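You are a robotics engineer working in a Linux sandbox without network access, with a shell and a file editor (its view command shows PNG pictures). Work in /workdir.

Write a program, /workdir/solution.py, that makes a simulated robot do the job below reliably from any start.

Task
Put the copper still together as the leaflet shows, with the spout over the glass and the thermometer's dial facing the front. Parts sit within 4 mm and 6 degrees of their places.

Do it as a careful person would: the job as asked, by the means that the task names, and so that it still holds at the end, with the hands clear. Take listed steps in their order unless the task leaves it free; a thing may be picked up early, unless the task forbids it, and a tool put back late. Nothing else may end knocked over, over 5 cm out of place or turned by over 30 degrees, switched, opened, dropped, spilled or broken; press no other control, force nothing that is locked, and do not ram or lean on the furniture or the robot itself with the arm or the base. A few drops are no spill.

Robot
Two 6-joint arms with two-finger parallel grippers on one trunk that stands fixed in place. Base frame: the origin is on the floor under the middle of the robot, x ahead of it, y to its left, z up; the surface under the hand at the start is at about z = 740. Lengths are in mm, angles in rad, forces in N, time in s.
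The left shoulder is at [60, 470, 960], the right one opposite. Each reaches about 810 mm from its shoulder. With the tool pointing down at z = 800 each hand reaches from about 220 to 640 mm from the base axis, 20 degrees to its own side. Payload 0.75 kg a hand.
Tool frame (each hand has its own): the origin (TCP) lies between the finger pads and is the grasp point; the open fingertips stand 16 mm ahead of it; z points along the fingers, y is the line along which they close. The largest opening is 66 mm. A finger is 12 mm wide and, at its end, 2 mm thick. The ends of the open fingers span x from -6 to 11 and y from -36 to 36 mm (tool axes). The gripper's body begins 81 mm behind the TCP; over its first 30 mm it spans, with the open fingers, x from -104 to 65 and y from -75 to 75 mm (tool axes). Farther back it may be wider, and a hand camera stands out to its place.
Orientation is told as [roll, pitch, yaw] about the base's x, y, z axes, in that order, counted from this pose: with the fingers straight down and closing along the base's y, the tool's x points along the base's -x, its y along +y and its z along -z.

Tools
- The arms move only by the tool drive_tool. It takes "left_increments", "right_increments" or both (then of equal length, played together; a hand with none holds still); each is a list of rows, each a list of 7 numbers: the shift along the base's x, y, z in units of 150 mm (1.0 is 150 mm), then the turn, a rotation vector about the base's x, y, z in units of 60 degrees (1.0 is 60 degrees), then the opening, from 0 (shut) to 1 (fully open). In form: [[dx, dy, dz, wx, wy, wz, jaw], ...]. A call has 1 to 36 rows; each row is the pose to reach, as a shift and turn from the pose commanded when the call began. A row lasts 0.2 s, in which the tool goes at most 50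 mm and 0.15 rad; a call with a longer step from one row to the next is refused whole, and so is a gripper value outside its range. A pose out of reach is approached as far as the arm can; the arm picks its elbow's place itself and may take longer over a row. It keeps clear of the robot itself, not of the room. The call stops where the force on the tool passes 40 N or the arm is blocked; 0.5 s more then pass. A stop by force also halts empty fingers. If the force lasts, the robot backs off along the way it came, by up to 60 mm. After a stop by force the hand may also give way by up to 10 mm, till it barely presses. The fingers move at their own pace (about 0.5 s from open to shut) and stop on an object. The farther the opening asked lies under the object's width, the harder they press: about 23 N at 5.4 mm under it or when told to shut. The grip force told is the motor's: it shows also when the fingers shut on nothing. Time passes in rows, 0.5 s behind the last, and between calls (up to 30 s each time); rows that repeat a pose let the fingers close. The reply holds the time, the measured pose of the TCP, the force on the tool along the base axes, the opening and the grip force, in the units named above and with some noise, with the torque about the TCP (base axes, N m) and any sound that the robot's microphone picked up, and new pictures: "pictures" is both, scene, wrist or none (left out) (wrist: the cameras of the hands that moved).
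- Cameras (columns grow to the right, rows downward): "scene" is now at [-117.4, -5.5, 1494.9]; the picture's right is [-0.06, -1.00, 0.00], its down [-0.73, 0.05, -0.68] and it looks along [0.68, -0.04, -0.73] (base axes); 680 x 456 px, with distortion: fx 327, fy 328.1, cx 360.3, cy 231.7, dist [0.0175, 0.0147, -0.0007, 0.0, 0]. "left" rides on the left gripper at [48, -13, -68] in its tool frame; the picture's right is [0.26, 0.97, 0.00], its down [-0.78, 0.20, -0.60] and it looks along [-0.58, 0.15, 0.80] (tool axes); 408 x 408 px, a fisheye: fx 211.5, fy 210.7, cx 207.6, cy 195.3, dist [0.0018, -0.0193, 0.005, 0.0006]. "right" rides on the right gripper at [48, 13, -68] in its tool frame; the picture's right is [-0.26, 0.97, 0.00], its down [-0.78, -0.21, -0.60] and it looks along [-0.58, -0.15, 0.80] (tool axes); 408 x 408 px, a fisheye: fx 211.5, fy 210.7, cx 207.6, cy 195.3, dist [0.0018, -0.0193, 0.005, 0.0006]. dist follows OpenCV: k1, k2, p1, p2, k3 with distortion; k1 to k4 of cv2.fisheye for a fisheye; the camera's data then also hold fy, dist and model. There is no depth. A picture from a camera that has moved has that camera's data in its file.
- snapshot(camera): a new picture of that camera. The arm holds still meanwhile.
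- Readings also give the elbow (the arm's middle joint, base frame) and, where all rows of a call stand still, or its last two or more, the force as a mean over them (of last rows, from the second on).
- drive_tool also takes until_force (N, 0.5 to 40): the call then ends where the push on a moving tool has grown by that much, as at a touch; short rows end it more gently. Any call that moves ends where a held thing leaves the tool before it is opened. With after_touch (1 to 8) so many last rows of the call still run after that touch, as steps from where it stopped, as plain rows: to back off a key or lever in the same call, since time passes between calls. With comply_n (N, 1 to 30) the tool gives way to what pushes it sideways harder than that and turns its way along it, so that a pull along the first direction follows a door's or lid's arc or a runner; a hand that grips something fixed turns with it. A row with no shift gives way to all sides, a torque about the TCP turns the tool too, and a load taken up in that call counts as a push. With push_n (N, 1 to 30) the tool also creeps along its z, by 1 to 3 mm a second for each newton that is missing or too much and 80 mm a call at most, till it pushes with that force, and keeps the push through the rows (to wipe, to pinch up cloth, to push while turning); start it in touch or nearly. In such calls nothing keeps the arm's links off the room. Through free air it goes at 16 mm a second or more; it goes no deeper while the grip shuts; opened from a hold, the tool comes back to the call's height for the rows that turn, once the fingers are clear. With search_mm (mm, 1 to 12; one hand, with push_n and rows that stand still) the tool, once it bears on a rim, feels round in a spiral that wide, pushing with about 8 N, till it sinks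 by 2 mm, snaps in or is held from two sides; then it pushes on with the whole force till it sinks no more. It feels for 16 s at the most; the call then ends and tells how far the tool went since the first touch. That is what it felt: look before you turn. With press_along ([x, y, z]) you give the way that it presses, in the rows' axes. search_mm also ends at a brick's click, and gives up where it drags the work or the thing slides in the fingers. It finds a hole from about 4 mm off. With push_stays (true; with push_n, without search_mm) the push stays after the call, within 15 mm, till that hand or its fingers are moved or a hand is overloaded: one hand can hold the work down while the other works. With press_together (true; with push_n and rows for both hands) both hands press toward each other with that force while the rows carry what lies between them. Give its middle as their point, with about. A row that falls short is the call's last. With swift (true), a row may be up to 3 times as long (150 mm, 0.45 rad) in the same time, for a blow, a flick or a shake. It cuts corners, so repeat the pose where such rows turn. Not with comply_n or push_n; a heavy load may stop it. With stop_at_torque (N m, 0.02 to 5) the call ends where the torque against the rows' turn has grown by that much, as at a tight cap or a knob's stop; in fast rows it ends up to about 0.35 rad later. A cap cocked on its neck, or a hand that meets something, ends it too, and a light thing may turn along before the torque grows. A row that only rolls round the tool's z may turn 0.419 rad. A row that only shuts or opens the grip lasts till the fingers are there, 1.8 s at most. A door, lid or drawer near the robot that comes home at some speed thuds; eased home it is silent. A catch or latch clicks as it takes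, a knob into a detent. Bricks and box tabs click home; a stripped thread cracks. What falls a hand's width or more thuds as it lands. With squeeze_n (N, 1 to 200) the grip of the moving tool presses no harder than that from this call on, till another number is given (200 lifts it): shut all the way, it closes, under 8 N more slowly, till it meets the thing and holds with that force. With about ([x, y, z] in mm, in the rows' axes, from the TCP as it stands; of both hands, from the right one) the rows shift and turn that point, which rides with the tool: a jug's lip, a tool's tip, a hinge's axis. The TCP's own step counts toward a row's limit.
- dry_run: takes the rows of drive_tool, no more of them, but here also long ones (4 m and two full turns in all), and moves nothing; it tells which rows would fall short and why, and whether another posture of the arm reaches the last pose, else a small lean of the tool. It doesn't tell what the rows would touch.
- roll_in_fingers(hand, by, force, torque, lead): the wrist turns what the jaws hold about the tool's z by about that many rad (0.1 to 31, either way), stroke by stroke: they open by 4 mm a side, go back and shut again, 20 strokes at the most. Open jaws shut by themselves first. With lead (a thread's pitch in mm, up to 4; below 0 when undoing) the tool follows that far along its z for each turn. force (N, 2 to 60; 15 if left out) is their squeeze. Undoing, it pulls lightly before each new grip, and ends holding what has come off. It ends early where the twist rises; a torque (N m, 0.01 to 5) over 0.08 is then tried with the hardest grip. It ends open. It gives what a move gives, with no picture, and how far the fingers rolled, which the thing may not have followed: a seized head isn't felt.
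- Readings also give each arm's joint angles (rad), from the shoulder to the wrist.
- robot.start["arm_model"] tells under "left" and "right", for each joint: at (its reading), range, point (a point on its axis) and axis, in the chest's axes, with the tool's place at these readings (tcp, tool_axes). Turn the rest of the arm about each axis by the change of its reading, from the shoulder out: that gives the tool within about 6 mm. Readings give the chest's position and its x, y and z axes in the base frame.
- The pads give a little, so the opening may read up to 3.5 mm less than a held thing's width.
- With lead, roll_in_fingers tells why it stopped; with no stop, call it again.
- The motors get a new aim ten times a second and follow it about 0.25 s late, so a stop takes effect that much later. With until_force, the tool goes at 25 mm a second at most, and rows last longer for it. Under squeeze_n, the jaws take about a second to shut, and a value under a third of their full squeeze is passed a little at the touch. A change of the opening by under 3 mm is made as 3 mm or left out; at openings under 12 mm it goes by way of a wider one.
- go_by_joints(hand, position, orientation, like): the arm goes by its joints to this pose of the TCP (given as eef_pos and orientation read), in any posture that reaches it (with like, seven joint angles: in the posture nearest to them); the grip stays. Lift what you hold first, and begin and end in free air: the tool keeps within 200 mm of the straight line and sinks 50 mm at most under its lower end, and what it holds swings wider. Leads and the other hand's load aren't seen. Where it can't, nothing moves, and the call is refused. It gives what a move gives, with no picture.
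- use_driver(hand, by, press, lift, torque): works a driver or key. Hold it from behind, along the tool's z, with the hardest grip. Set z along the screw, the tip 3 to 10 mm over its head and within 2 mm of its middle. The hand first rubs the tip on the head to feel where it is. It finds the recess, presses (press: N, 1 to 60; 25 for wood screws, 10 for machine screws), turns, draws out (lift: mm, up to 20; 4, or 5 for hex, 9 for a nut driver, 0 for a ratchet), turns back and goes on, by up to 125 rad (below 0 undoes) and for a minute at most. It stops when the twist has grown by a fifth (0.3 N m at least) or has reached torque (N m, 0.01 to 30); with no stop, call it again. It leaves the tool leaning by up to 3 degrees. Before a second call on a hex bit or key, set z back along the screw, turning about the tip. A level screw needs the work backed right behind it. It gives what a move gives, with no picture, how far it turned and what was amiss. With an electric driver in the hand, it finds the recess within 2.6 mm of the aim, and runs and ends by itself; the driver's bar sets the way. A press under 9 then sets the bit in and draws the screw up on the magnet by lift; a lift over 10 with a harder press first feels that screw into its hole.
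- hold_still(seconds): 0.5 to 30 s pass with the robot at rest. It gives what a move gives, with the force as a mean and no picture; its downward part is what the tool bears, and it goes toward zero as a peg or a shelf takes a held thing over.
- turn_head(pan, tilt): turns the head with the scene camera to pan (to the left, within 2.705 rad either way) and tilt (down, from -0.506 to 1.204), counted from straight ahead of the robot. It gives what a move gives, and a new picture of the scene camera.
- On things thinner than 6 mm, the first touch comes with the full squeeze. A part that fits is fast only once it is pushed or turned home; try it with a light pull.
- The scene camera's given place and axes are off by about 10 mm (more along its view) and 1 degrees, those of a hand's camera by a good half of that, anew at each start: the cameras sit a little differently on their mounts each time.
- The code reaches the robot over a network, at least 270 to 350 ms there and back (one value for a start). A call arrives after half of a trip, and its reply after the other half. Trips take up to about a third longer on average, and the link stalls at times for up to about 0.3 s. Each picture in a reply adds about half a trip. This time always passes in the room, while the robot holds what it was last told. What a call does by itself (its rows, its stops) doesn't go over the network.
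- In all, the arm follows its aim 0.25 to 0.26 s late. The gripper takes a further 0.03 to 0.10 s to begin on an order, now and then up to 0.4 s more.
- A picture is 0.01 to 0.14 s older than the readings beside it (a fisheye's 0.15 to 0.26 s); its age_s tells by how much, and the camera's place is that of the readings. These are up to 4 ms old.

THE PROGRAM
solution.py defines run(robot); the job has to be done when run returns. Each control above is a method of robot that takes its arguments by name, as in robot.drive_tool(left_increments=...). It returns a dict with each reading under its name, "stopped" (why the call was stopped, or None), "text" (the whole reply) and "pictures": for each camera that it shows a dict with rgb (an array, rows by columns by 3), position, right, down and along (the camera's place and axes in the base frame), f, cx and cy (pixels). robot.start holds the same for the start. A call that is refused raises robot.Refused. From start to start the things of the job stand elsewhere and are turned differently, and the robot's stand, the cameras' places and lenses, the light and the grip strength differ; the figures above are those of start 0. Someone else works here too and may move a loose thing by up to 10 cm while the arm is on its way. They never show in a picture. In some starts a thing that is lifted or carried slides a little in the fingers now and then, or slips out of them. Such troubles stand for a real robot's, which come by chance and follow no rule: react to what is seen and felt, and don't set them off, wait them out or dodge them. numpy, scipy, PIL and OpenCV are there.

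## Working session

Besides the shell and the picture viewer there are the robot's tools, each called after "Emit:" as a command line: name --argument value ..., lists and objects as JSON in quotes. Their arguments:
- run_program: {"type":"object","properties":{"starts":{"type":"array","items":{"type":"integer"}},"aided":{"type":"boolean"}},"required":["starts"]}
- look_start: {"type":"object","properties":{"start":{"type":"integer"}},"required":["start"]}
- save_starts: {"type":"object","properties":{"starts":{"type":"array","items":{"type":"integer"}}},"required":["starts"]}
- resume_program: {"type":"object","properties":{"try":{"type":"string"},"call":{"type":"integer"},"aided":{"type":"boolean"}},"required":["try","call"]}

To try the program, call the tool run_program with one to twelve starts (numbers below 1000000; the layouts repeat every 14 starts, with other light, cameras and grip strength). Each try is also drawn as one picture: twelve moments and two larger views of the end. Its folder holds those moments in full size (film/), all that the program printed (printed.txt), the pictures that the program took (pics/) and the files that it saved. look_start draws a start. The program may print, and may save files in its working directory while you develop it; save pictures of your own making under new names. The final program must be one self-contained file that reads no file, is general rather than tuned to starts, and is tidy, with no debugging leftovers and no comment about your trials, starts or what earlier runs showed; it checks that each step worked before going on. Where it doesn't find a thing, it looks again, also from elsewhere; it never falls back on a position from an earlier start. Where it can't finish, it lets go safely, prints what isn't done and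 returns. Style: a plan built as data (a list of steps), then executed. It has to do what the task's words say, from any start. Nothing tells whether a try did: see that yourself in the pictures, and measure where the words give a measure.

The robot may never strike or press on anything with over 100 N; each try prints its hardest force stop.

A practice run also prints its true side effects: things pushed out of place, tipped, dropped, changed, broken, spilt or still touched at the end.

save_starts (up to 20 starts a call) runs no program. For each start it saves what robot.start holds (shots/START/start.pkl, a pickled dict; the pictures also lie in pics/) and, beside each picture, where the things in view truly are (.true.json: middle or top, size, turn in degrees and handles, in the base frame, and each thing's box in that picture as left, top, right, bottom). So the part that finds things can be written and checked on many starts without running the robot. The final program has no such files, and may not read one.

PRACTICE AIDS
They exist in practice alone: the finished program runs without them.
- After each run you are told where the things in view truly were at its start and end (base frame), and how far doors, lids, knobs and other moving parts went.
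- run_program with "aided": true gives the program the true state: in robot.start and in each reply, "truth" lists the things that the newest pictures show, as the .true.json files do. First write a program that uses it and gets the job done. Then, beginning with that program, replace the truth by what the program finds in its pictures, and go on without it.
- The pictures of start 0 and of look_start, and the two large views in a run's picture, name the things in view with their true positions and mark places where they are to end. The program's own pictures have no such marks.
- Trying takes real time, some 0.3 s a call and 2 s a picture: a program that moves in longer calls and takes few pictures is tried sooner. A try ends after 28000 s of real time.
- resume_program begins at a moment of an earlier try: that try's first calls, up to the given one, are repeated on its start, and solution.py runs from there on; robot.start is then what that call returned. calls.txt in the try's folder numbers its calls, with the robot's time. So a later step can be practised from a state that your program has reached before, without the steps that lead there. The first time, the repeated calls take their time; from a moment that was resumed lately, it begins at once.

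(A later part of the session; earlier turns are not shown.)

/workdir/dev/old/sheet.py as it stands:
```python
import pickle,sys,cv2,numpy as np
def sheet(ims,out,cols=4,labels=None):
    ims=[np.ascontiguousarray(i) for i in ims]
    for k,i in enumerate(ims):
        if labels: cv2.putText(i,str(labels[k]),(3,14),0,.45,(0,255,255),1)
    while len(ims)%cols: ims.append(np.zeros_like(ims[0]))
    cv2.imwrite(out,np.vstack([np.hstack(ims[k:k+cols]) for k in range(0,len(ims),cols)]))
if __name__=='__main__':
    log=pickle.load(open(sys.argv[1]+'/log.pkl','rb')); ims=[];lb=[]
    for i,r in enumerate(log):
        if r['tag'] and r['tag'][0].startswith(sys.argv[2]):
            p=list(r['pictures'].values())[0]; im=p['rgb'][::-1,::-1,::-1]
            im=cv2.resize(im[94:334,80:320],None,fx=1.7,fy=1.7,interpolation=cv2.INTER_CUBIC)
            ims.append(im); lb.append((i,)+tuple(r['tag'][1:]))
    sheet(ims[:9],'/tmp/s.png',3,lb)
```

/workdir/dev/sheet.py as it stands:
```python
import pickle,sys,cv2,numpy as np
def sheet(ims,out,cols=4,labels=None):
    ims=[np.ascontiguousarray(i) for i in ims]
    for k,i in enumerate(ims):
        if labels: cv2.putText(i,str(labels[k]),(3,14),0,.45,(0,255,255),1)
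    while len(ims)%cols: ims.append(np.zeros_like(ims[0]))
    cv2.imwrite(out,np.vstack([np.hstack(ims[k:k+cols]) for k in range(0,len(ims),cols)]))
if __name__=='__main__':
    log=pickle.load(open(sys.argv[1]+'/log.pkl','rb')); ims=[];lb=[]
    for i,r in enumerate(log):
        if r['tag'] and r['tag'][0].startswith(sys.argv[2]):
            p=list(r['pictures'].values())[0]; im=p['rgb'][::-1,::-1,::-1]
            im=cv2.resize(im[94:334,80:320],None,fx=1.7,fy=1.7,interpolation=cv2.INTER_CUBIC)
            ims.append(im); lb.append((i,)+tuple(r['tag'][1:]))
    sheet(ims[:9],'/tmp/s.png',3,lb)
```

```bash
cd /workdir; cat dev/meas.py; cat > /tmp/m038.txt <<'E'
217 423 -60 -160|503 -31 82|503 -27 -40|502 -30 -160|502 -31 166|301 -106 -34|352 -87 -159|436 -56 -159|473 -42 -158
218 377 28 -2|-|291 33 -2|292 30 179|292 30 -157|508 25 -84|452 27 -1|362 29 -1|323 30 -1
219 451 -3 -151|-|527 42 -31|525 38 -152|525 38 -4|335 -65 119|383 -38 -153|463 4 -152|498 23 -153
220 470 -5 0|-|385 -2 0|386 -5 0|385 -6 -174|602 -6 -159|546 -6 -1|456 -5 0|416 -5 0
221 351 -121 -76|-|334 -36 -76|330 -37 104|331 -38 118|383 -249 -144|369 -194 -76|349 -106 -76|340 -66 -76
222 395 -114 -59|-|347 -40 61|350 -42 122|350 -41 5|462 -226 -98|434 -178 -60|386 -101 -58|365 -68 -59
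223 347 -71 -98|-|362 14 -98|359 14 82|359 15 11|328 -201 -172|336 -145 -99|350 -55 -98|356 -14 -98
224 359 -82 86|354 -166 -161|351 -167 86|354 -167 -94|355 -166 84|367 50 22|363 -6 88|360 -96 87|357 -137 87
225 459 39 -27|-|386 75 -147|383 76 153|383 76 91|577 -20 144|527 4 -27|446 45 -27|411 64 -27
226 453 -57 1|-|365 -61 121|366 -60 0|367 -60 -77|584 -56 149|527 -57 0|438 -58 1|398 -59 1
227 481 89 161|562 60 140|561 58 161|562 61 161|562 62 37|358 131 -167|409 113 161|496 83 162|534 70 160
228 446 -23 174|531 -32 -146|532 -29 -66|530 -30 -5|530 -31 -63|315 -9 -113|371 -17 174|460 -25 175|499 -28 175
E
python dev/meas.py < /tmp/m038.txt; for s in $(seq 217 228); do echo "== $s: $(cat runs/038_start$s/printed.txt | head -8 | cut -c1-160)"; done
```

```text
# meas.py: lines "start bx by byaw | x y yaw for burner trivet pot head glass bucket pipe thermometer" ('-' for a hidden part)
import sys,numpy as np
CEN=dict(burner=(0,0),trivet=(0,3.5),pot=(0,0),head=(0,0),glass=(0,0),bucket=(20.5,0),pipe=(0,0),thermometer=(0,0))
AT=dict(burner=-85,trivet=-85,pot=-85,head=-85,glass=131.3,bucket=55.1,pipe=-15,thermometer=-55)
SYM=dict(trivet=120,pot=180,bucket=360,pipe=360,thermometer=360)
R=lambda a:np.array([[np.cos(np.radians(a)),-np.sin(np.radians(a))],[np.sin(np.radians(a)),np.cos(np.radians(a))]])
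for l in sys.stdin:
    if not l.strip(): continue
    g=[p.split() for p in l.split('|')]; s,bx,by,ba=map(float,g[0]); out=[]
    for n,p in zip(CEN,g[1:]):
        if p==['-']: out.append(f'{n[:4]}   - '); continue
        x,y,a=map(float,p); d=R(-ba)@(np.array([x,y])-R(a)@CEN[n]-(bx,by))-(AT[n],0)
        out.append(f'{n[:4]} {np.hypot(*d):.1f}'+(f'/{(a-ba+SYM[n]/2)%SYM[n]-SYM[n]/2:+.0f}' if n in SYM else ''))
    print(int(s),' '.join(out))
217 burn 0.1 triv 2.5/+0 pot 1.3/+0 head 0.9 glas 1.8 buck 0.8/+1 pipe 1.6/+1 ther 1.9/+2
218 burn   -  triv 1.9/+0 pot 1.0/+1 head 1.0 glas 1.6 buck 1.4/+1 pipe 0.5/+1 ther 1.0/+1
219 burn   -  triv 0.8/+0 pot 0.4/-1 head 0.4 glas 2.0 buck 1.8/-2 pipe 1.2/-1 ther 1.3/-2
220 burn   -  triv 0.5/+0 pot 1.0/+0 head 1.0 glas 1.2 buck 0.8/-1 pipe 1.0/+0 ther 1.0/+0
221 burn   -  triv 1.7/+0 pot 1.6/+0 head 0.8 glas 0.6 buck 0.5/+0 pipe 1.7/+0 ther 2.8/+0
222 burn   -  triv 1.3/+0 pot 1.5/+1 head 1.2 glas 0.8 buck 1.1/-1 pipe 1.3/+1 ther 2.0/+0
223 burn   -  triv 1.3/+0 pot 0.8/+0 head 1.8 glas 0.7 buck 0.8/-1 pipe 1.5/+0 ther 2.9/+0
224 burn 1.2 triv 1.5/+0 pot 1.0/+0 head 2.1 glas 1.5 buck 0.8/+2 pipe 2.3/+1 ther 1.8/+1
225 burn   -  triv 0.9/+0 pot 1.6/+0 head 1.6 glas 1.2 buck 0.9/+0 pipe 0.9/+0 ther 1.0/+0
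226 burn   -  triv 0.7/+0 pot 2.5/-1 head 1.8 glas 1.3 buck 1.9/-1 pipe 0.7/+0 ther 1.0/+0
227 burn 1.5 triv 0.8/+0 pot 0.7/+0 head 0.9 glas 1.4 buck 0.8/+0 pipe 1.4/+1 ther 1.5/-1
228 burn 0.5 triv 2.3/+0 pot 2.0/+1 head 1.0 glas 0.5 buck 1.9/+0 pipe 1.0/+1 ther 1.9/+1
== 217: 
== 218: While trying to put the bucket in its place: the bucket has slipped out of the fingers
== 219: While trying to put the pot in its place: the pot isn't where it was
== 220: 
== 221: 
== 222: 
== 223: 
== 224: 
== 225: 
== 226: 
== 227: While trying to put the pot in its place: the pot isn't where it was
== 228: 
```

```bash
cd /workdir/dev; cat last.py | head -30; cat burn.py | head -40; python last.py 038 217 218 219 220 221 222
```

```text
# last.py run starts...: the first inspection view (third last hand picture) of each start
import sys,glob,cv2,numpy as np
ims=[]
for s in sys.argv[2:]:
    fs=[f for f in sorted(glob.glob(f'/workdir/runs/{sys.argv[1]}_start{s}/pics/*.png')) if 'scene' not in f]
    im=cv2.resize(cv2.imread(fs[-3])[::-1,::-1],(480,480),interpolation=cv2.INTER_CUBIC); cv2.putText(im,s,(5,22),0,.7,(0,255,255),2); ims.append(im)
while len(ims)%4: ims.append(ims[0]*0)
cv2.imwrite('/workdir/pics/s.png',np.vstack([np.hstack(ims[k:k+4]) for k in range(0,len(ims),4)]))
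# burn.py run start:x:y ...: near views of the burner's place (x, y), up to the last in which the trivet is bare
import sys,glob,cv2,json,os,numpy as np
rows=[]
for a in sys.argv[2:]:
    s,x,y=a.split(':'); P=np.array([float(x),float(y),770.]); ims=[]
    for f in sorted(glob.glob(f'/workdir/runs/{sys.argv[1]}_start{s}/pics/*.json'),key=lambda f:int(os.path.basename(f).split('_')[0])):
        if 'scene' in f or 'true' in f: continue
        c=json.load(open(f)); d=P-np.array(c['position']); v=np.array([d@c['right'],d@c['down'],d@c['along']])
        th=np.arctan2(np.hypot(*v[:2]),v[2])
        if np.linalg.norm(d)<200 and th<.6:
            u=np.array([c['cx'],c['cy']])+211*th*v[:2]/np.hypot(*v[:2]); r=int(211*75/np.linalg.norm(d))
            im=cv2.resize(cv2.getRectSubPix(cv2.imread(f[:-4]+'png'),(2*r,2*r),tuple(u))[::-1,::-1],(190,190)); cv2.putText(im,s+' '+os.path.basename(f)[:3],(3,14),0,.5,(0,255,255),1); ims.append(im)
    ims=[ims[int(k)] for k in np.linspace(0,len(ims)-1,9)]; rows.append(np.hstack(ims))
cv2.imwrite('/workdir/pics/s.png',np.vstack(rows))
```

```bash
cd /workdir/dev; python last.py 038 $(seq 217 228); cp /workdir/pics/s.png /workdir/pics/s_last.png; python burn.py 038 218:292:31 219:525:38 220:385:-5 221:330:-38 222:351:-41 223:359:13 225:383:78 226:368:-58
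```

```text
(no output)
```

View /workdir/pics/s_last.png

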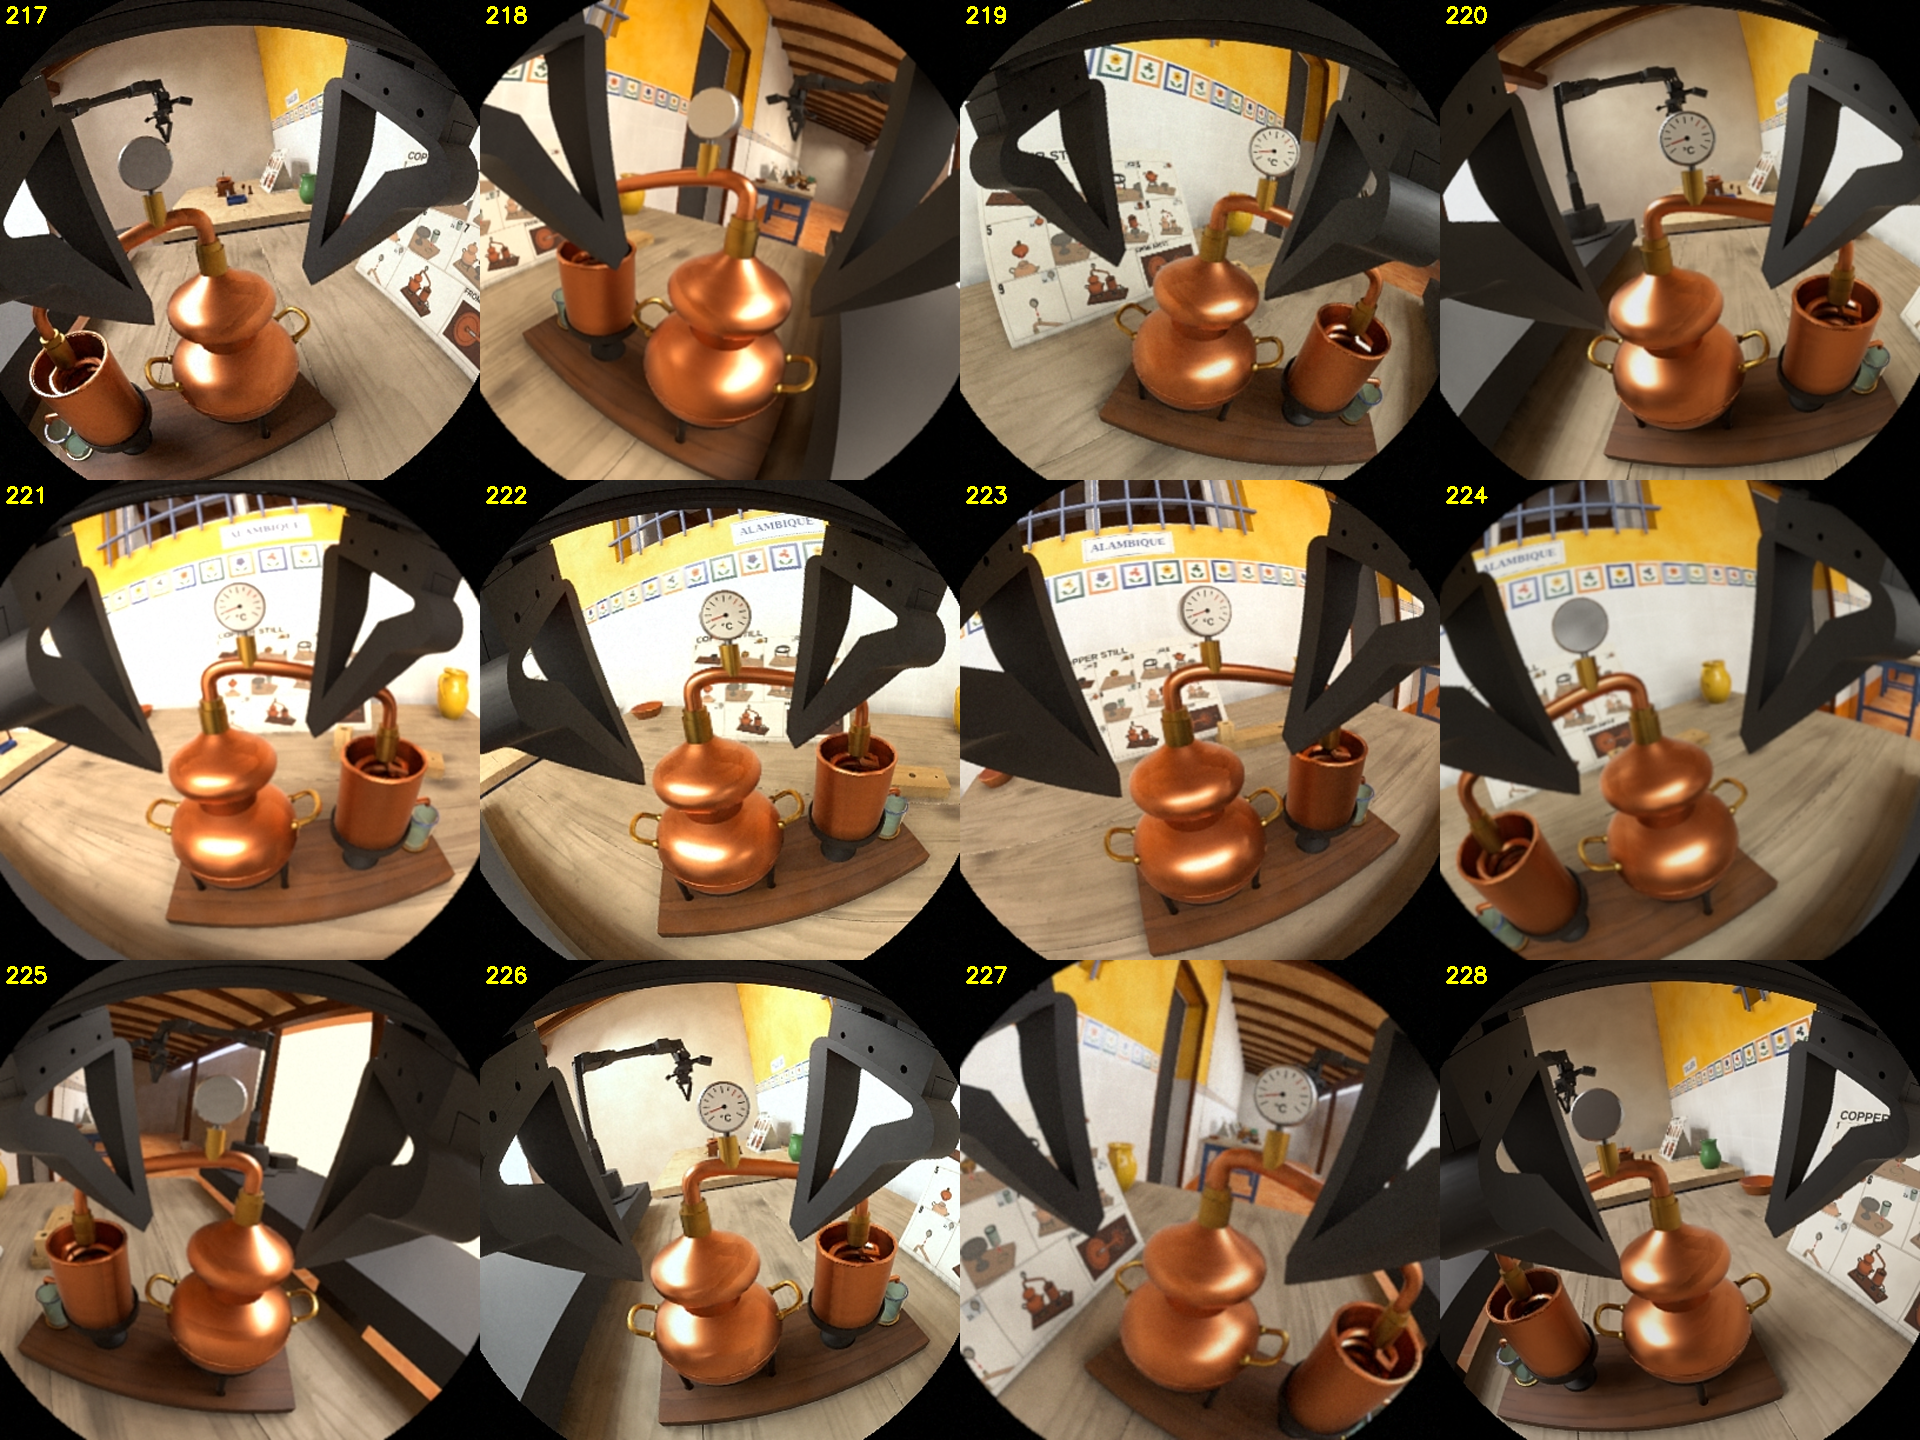

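View /workdir/pics/s.png

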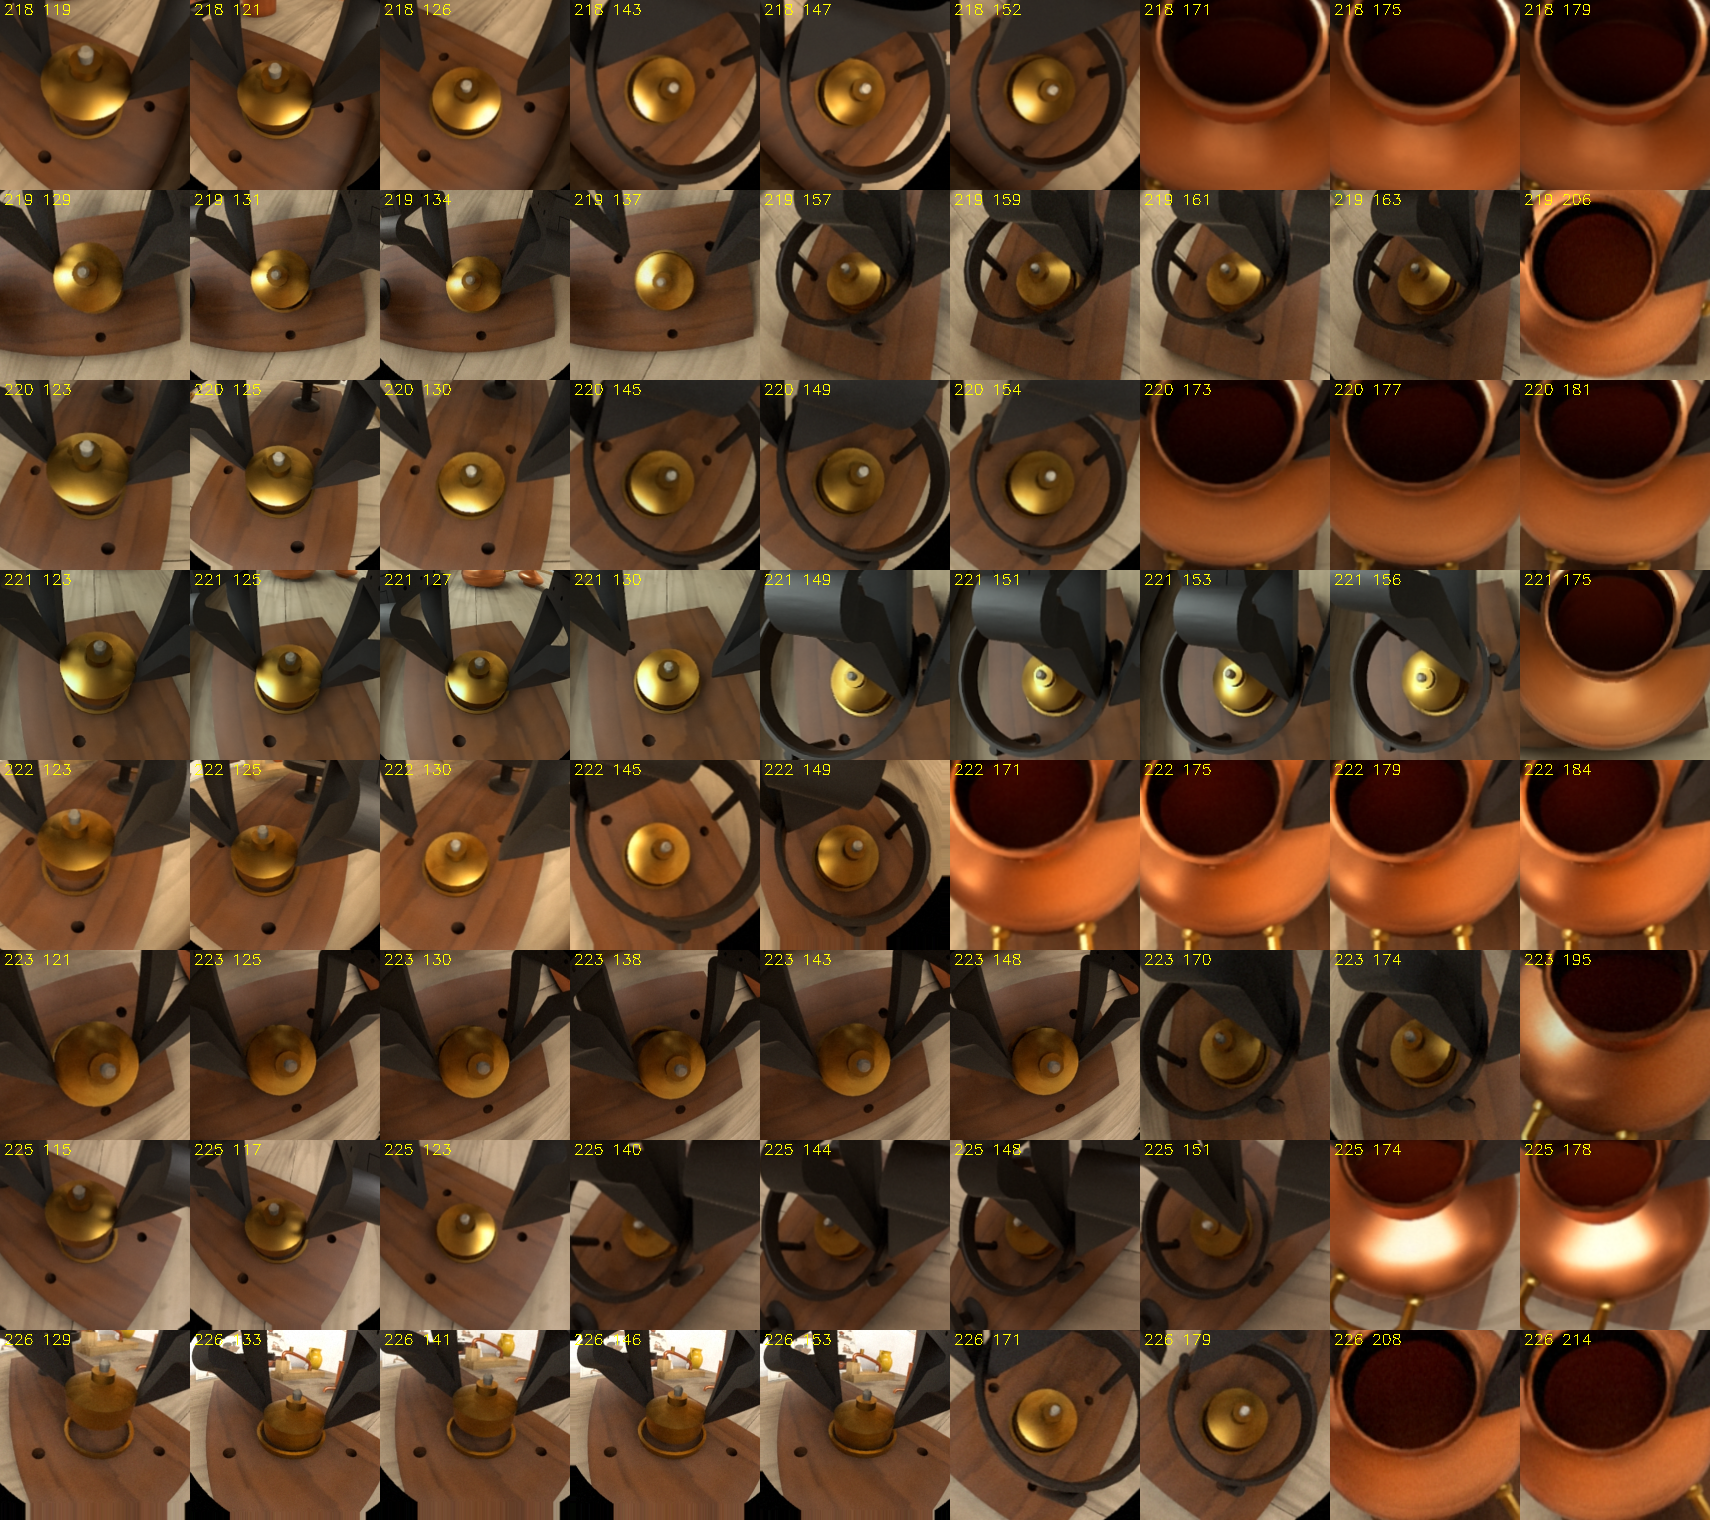

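View /workdir/runs/038_start218/film.png

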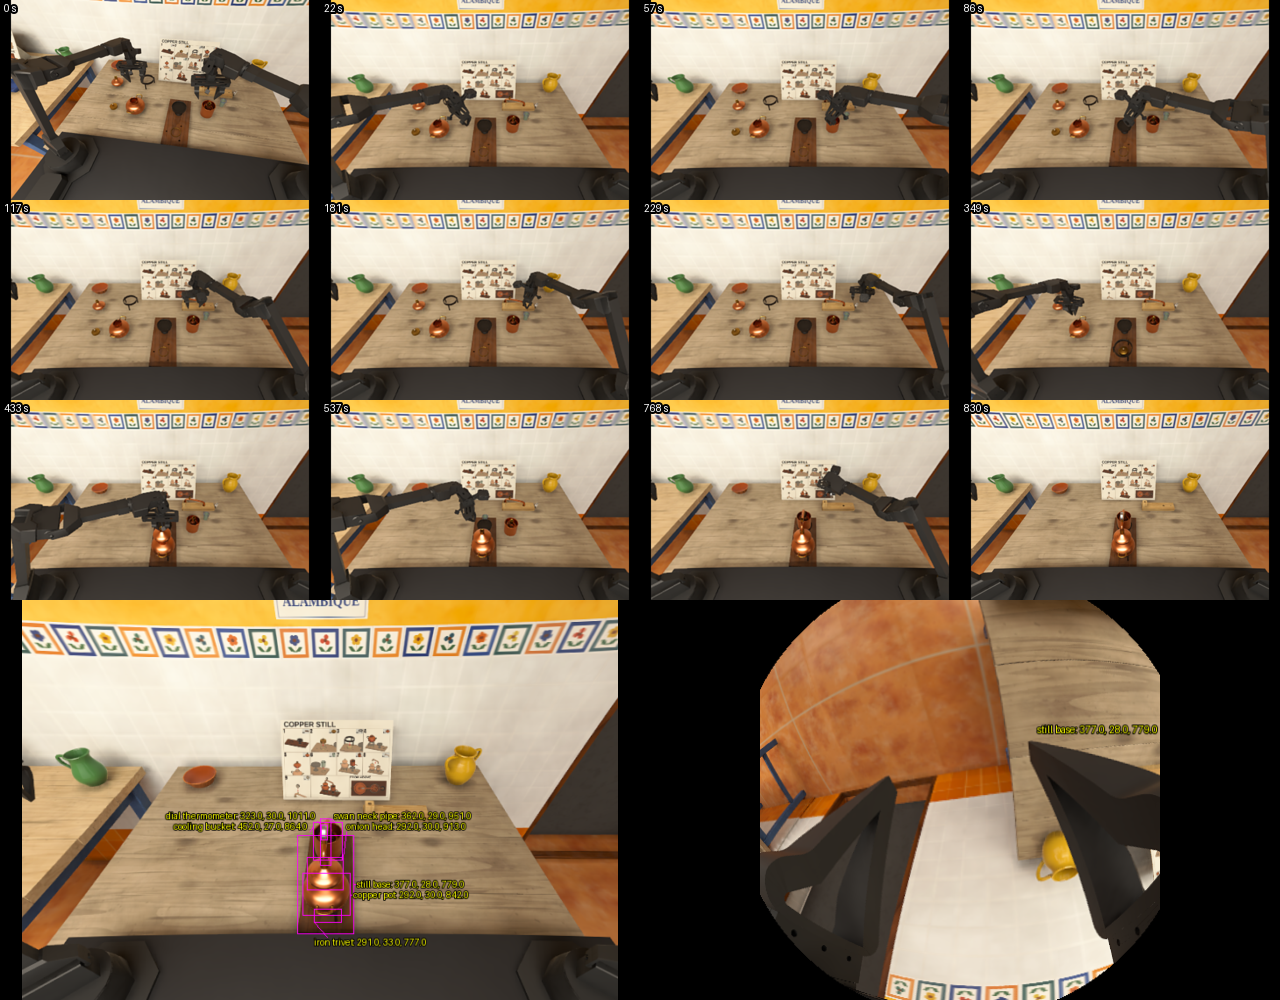

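```bash
cd /workdir; cmp solution.py dev/fallback_038.py.txt && echo same; cmp solution.py runs/038_start218/solution.py && echo "same as run"; cat dev/ps.py; tail -75 solution.py; grep -n "#" solution.py | grep -v "# ----" | head -30
```

```text
same
same as run
# sheet of a run's own pictures: ps.py 024_97 first last [step]  (call numbers)
import sys,cv2,glob,os,numpy as np
from sheet import sheet
d=glob.glob('/workdir/runs/'+sys.argv[1].replace('_','_start'))[0]; a,b=int(sys.argv[2]),int(sys.argv[3]); st=int(sys.argv[4]) if len(sys.argv)>4 else 1
fs=[f for f in sorted(glob.glob(d+'/pics/*.png'),key=lambda f:int(os.path.basename(f).split('_')[0])) if a<=int(os.path.basename(f).split('_')[0])<=b][::st][:20]
k=len(fs); cols=3 if k<=6 else 4 if k<=12 else 5; sz={3:408,4:330,5:280}[cols]
ims=[cv2.imread(f) for f in fs]; ims=[cv2.resize(i[::-1,::-1][30:378,30:378] if i.shape[0]==i.shape[1] else i[:,112:568],(sz,sz),interpolation=cv2.INTER_AREA) for i in ims]
sheet(ims,'/workdir/pics/s.png',cols,[os.path.basename(f)[:-4] for f in fs])
    def attempt(self, worker):
        world = worker.world
        if world.frames.parent.get(self.name) == "base" and self.name not in worker.confirmed:
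            world.doubt(self.name)
        if self.name not in map(world.held, HANDS) or any(world.trust.get(name) != SURE for name in self.needed):
            worker.put_away()
            worker.account(*self.needed)
            if next_step(worker) is not self:
                return
        top, goal = self.topmost(world), self.goals[0]
        if top is not self:
            worker.bring(top.name, table_stations(world, top.name))
        elif goal.loose and world.frames.parent[self.name] not in HANDS and max(goal.miss(world, world.place(self.name))) < MOST_OFF + 2:
            worker.turn_in_place(self.name, goal)
        else:
            turned = [goal.turned(a, REGRIP_COST + abs(a)) for a in np.arange(-150, 181, 30) * DEG if goal.loose and a]
            worker.bring(self.name, self.goals + turned, lambda: table_stations(world, self.name))


class Inspect:
    text = "check the whole still"

    @staticmethod
    def done(worker):
        return worker.inspected

    @staticmethod
    def attempt(worker):
        world, tried = worker.world, []
        for point, distance in (((-85, 0, 90), 170), ((90, 0, 70), 170), ((-40, 0, 240), 130)):
            hand = worker.view(carry(world.place("base"), point), distance, tried, np.outer((1, -1), world.place("base")[:3, 1]))
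            if hand:
                world.look(hand)
        worker.inspected = True


PLAN = [
    Survey,
    Seat("burner", (-85, 0, 16.3), 4, ROUND, under="trivet"),
    Seat("trivet", (-85, 0, 8.2), 8, 3, under="pot"),
    Seat("pot", (-85, 0, 58), 8, 2, [((0, 0, 0), "trivet", (0, 0, 50))], under="head"),
    Seat("head", (-85, 0, 134), 12, ROUND, [((0, 0, 11.6), "pot", (0, 0, 87.6))], under="pipe"),
    Seat("glass", (131.3, 0, 16.3), 4, ROUND, under="bucket"),
    Seat("bucket", (55.1, 0, 72.6), 6, under="pipe"),
    Seat("pipe", (-15, 0, 164), 12, 1, [((-PIN_X, 0, 48.2), "head", (0, 0, 77.9)), ((PIN_X, 0, 12.2), "bucket", (0, 0, 103.6))],
         under="thermometer"),
    Seat("thermometer", (-55, 0, 280), 13, 1, [((0, 0, -20.8), "pipe", (-40, 0, 95.4))], loose=True),
    Inspect,
]


def next_step(worker):
    return next((step for step in PLAN if not step.done(worker)), None)


def run(robot):
    worker = Worker(robot)
    attempts, hitches = collections.Counter(), collections.Counter()
    setbacks = (Hitch, robot.Refused, LookupError, ValueError)  # a search or a fit that breaks down is a setback too
    while (step := next_step(worker)) and attempts[step] < MOST_ATTEMPTS and MOST_REPEATS not in hitches.values():
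        attempts[step] += 1
        try:
            step.attempt(worker)
        except setbacks as hitch:
            worker.shun_poses()
            hitches[step, str(hitch)] += 1
            print(f"While trying to {step.text}: {hitch}")
    for action in (worker.put_away, lambda: worker.park(*HANDS)):
        try:
            action()
        except setbacks as hitch:
            print(hitch)
    for step in PLAN:
        if not step.done(worker):
            print("Not done:", step.text)
145:# How each material's tone (brightness and two hue measures) differs from the table's, and its spread.
164:ELUSIVE = [MATERIAL[name] for name in ("steel", "chrome", "glass", "cobalt")]  # they take on the colours round them
174:        self.creases = np.zeros((0, 3, 3))  # point, tangent, outward direction
482:        self.pull = across[keep] * np.abs(scale)  # pixels across the edge for each mm that it shifts
528:TAKING, LEAVING = 16.0, 8.0  # how much wider than a part the jaws are opened
529:PUSHING = 12.0  # the opening with which the fingers push a part
531:FINGERS_AT = np.array([2.5, 0.0, 0.0])  # the gripper's frame, midway along the fingertips' width, from the TCP
756:JOINT_PLAY = np.array([3.1, 21.4, 8.3, 3.2, 5.6, 3.5]) * 1e-3  # how far friction keeps a joint behind its aim
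757:JOINT_SAG = np.array([0, 16, 17, 35, 21, 0]) * 1e-6  # how far weight bends it for each mm of the hand's lever
758:JOINT_NOISE = np.array([1.0, 2.2, 3.5, 1.8, 2.5, 2.0]) * 1e-3  # scatter of where it comes to rest
759:JOINT_STEP = np.array([0.6, 2, 1, 1, 1, 1]) * 1e-3  # smaller moves don't count as a change of direction
760:FAR_LEAN = 0.7  # with the shoulder leaning farther out than this, a load is moved slowly
761:TOUCH = 9.0  # an upward force that friction alone doesn't give
824:        self.doubt = np.diag(np.r_[np.zeros(6), 0.12 * JOINT_PLAY] ** 2)  # covariance of the aim and of each joint's play
911:SWAY = variance(0.6, 0.22)  # the share of an arm's error that changes with its posture
912:MOUNT = variance((6, 5, 7), 0.6)  # how far a hand's camera may sit from where it is said to
1059:SOLE = np.array([(0, 0), *(around(a, 0.5)[:2] for a in np.arange(6) * 60 * DEG)])  # under a part, in shares of its radius
1232:ROUGH, SEEN, SURE = range(3)  # how well a part's pose is known
1233:DIAL_MARKS = 0.06  # unevenness of the light on a face from which it counts as the dial
1234:PERCHES = {"pipe": pose((-27.5, 0, 12)), "thermometer": pose((94, 0, 46.5))}  # in the holder
1235:WELL = pose((-40, 0, 116))  # the thermometer's place in the pipe
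1252:        self.shunned = {hand: [] for hand in HANDS}  # poses of each gripper at which something went wrong
1253:        self.album, self.lead, self.dial_odds = [], 0.0, 0.0  # the views of the thermometer, and what they tell
1626:APPROACH, HOVER = 35.0, 25.0  # free way behind a grip, and over a part's entry into its place
1627:STANDOFF = 80.0  # how far behind its grip a hand takes a first look
1628:PRESS = 3.0  # how far below its place a part is aimed
1629:REST = 1.0  # the same for a loose part that is about to be let go
1631:CLEARANCE, LOW_CARRY, SAFE_HEIGHT = 30.0, 35.0, 135.0  # on the way: from things; a load and an empty hand over the table
1975:DITHER = np.array([(0, 0), (0, 0), (2, 0), (-2, 0), (0, 2), (0, -2), (3.5, 0), (-3.5, 0), (0, 0)])  # along and across the least sure way
1976:PLAY = 1.2  # how far a part can be off the middle of its hole
```

```bash
cd /workdir/dev; awk '$2>=535 && $2<=640' ../runs/038_start218/calls.txt | tr '\n' ';' | cut -c1-1500; a=$(awk '$2>=555{print $1; exit}' ../runs/038_start218/calls.txt); echo; echo $a; python ps.py 038_218 $a $((a+42))
```

```text
213 536.9 s drive_tool;214 538.2 s drive_tool;215 538.5 s snapshot;216 544.6 s drive_tool;217 550.7 s drive_tool;218 551.0 s snapshot;219 584.3 s drive_tool;220 584.6 s snapshot;221 618.9 s drive_tool;222 619.2 s snapshot;223 623.3 s drive_tool;224 623.6 s snapshot;225 631.9 s drive_tool;226 634.7 s drive_tool;

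219
```

View /workdir/pics/s.png

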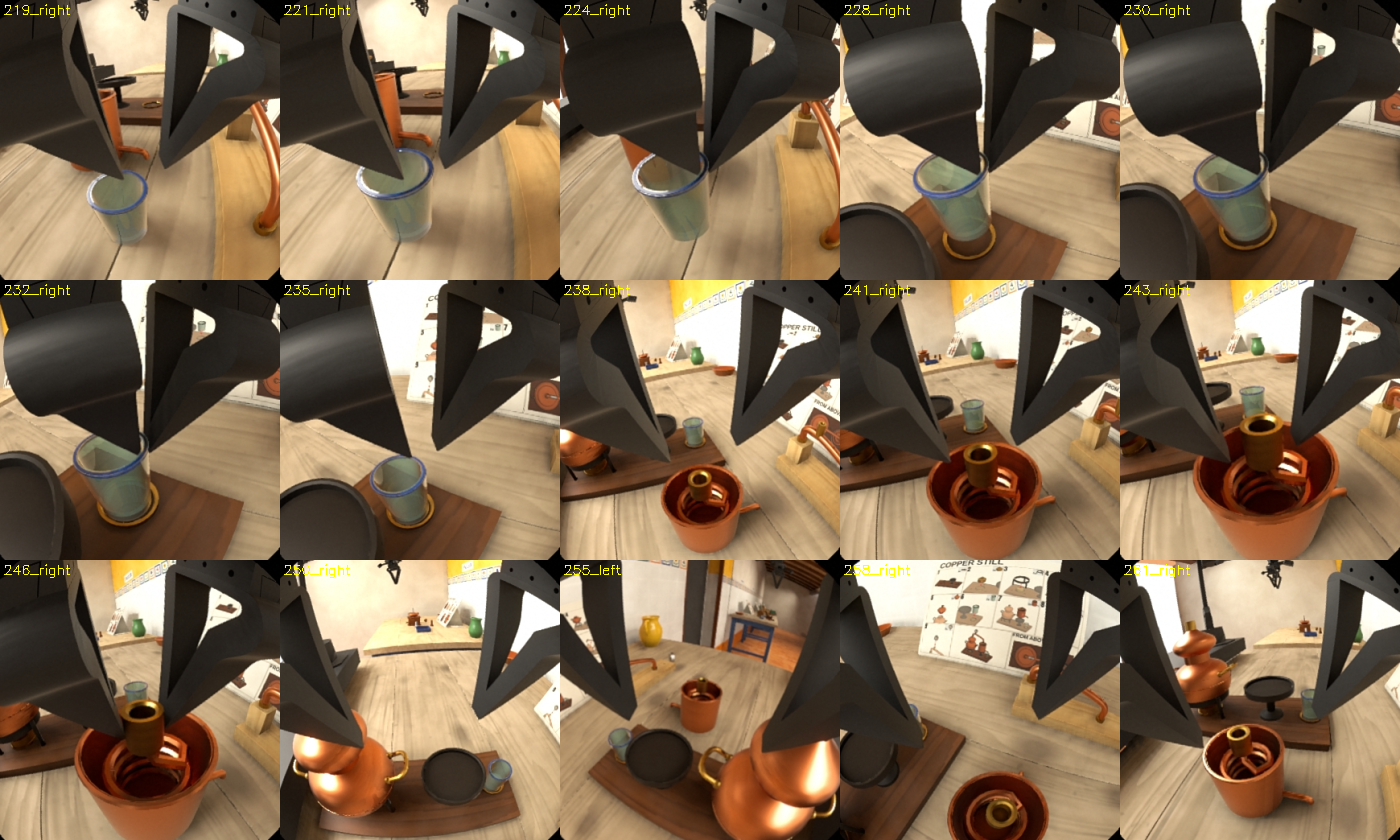

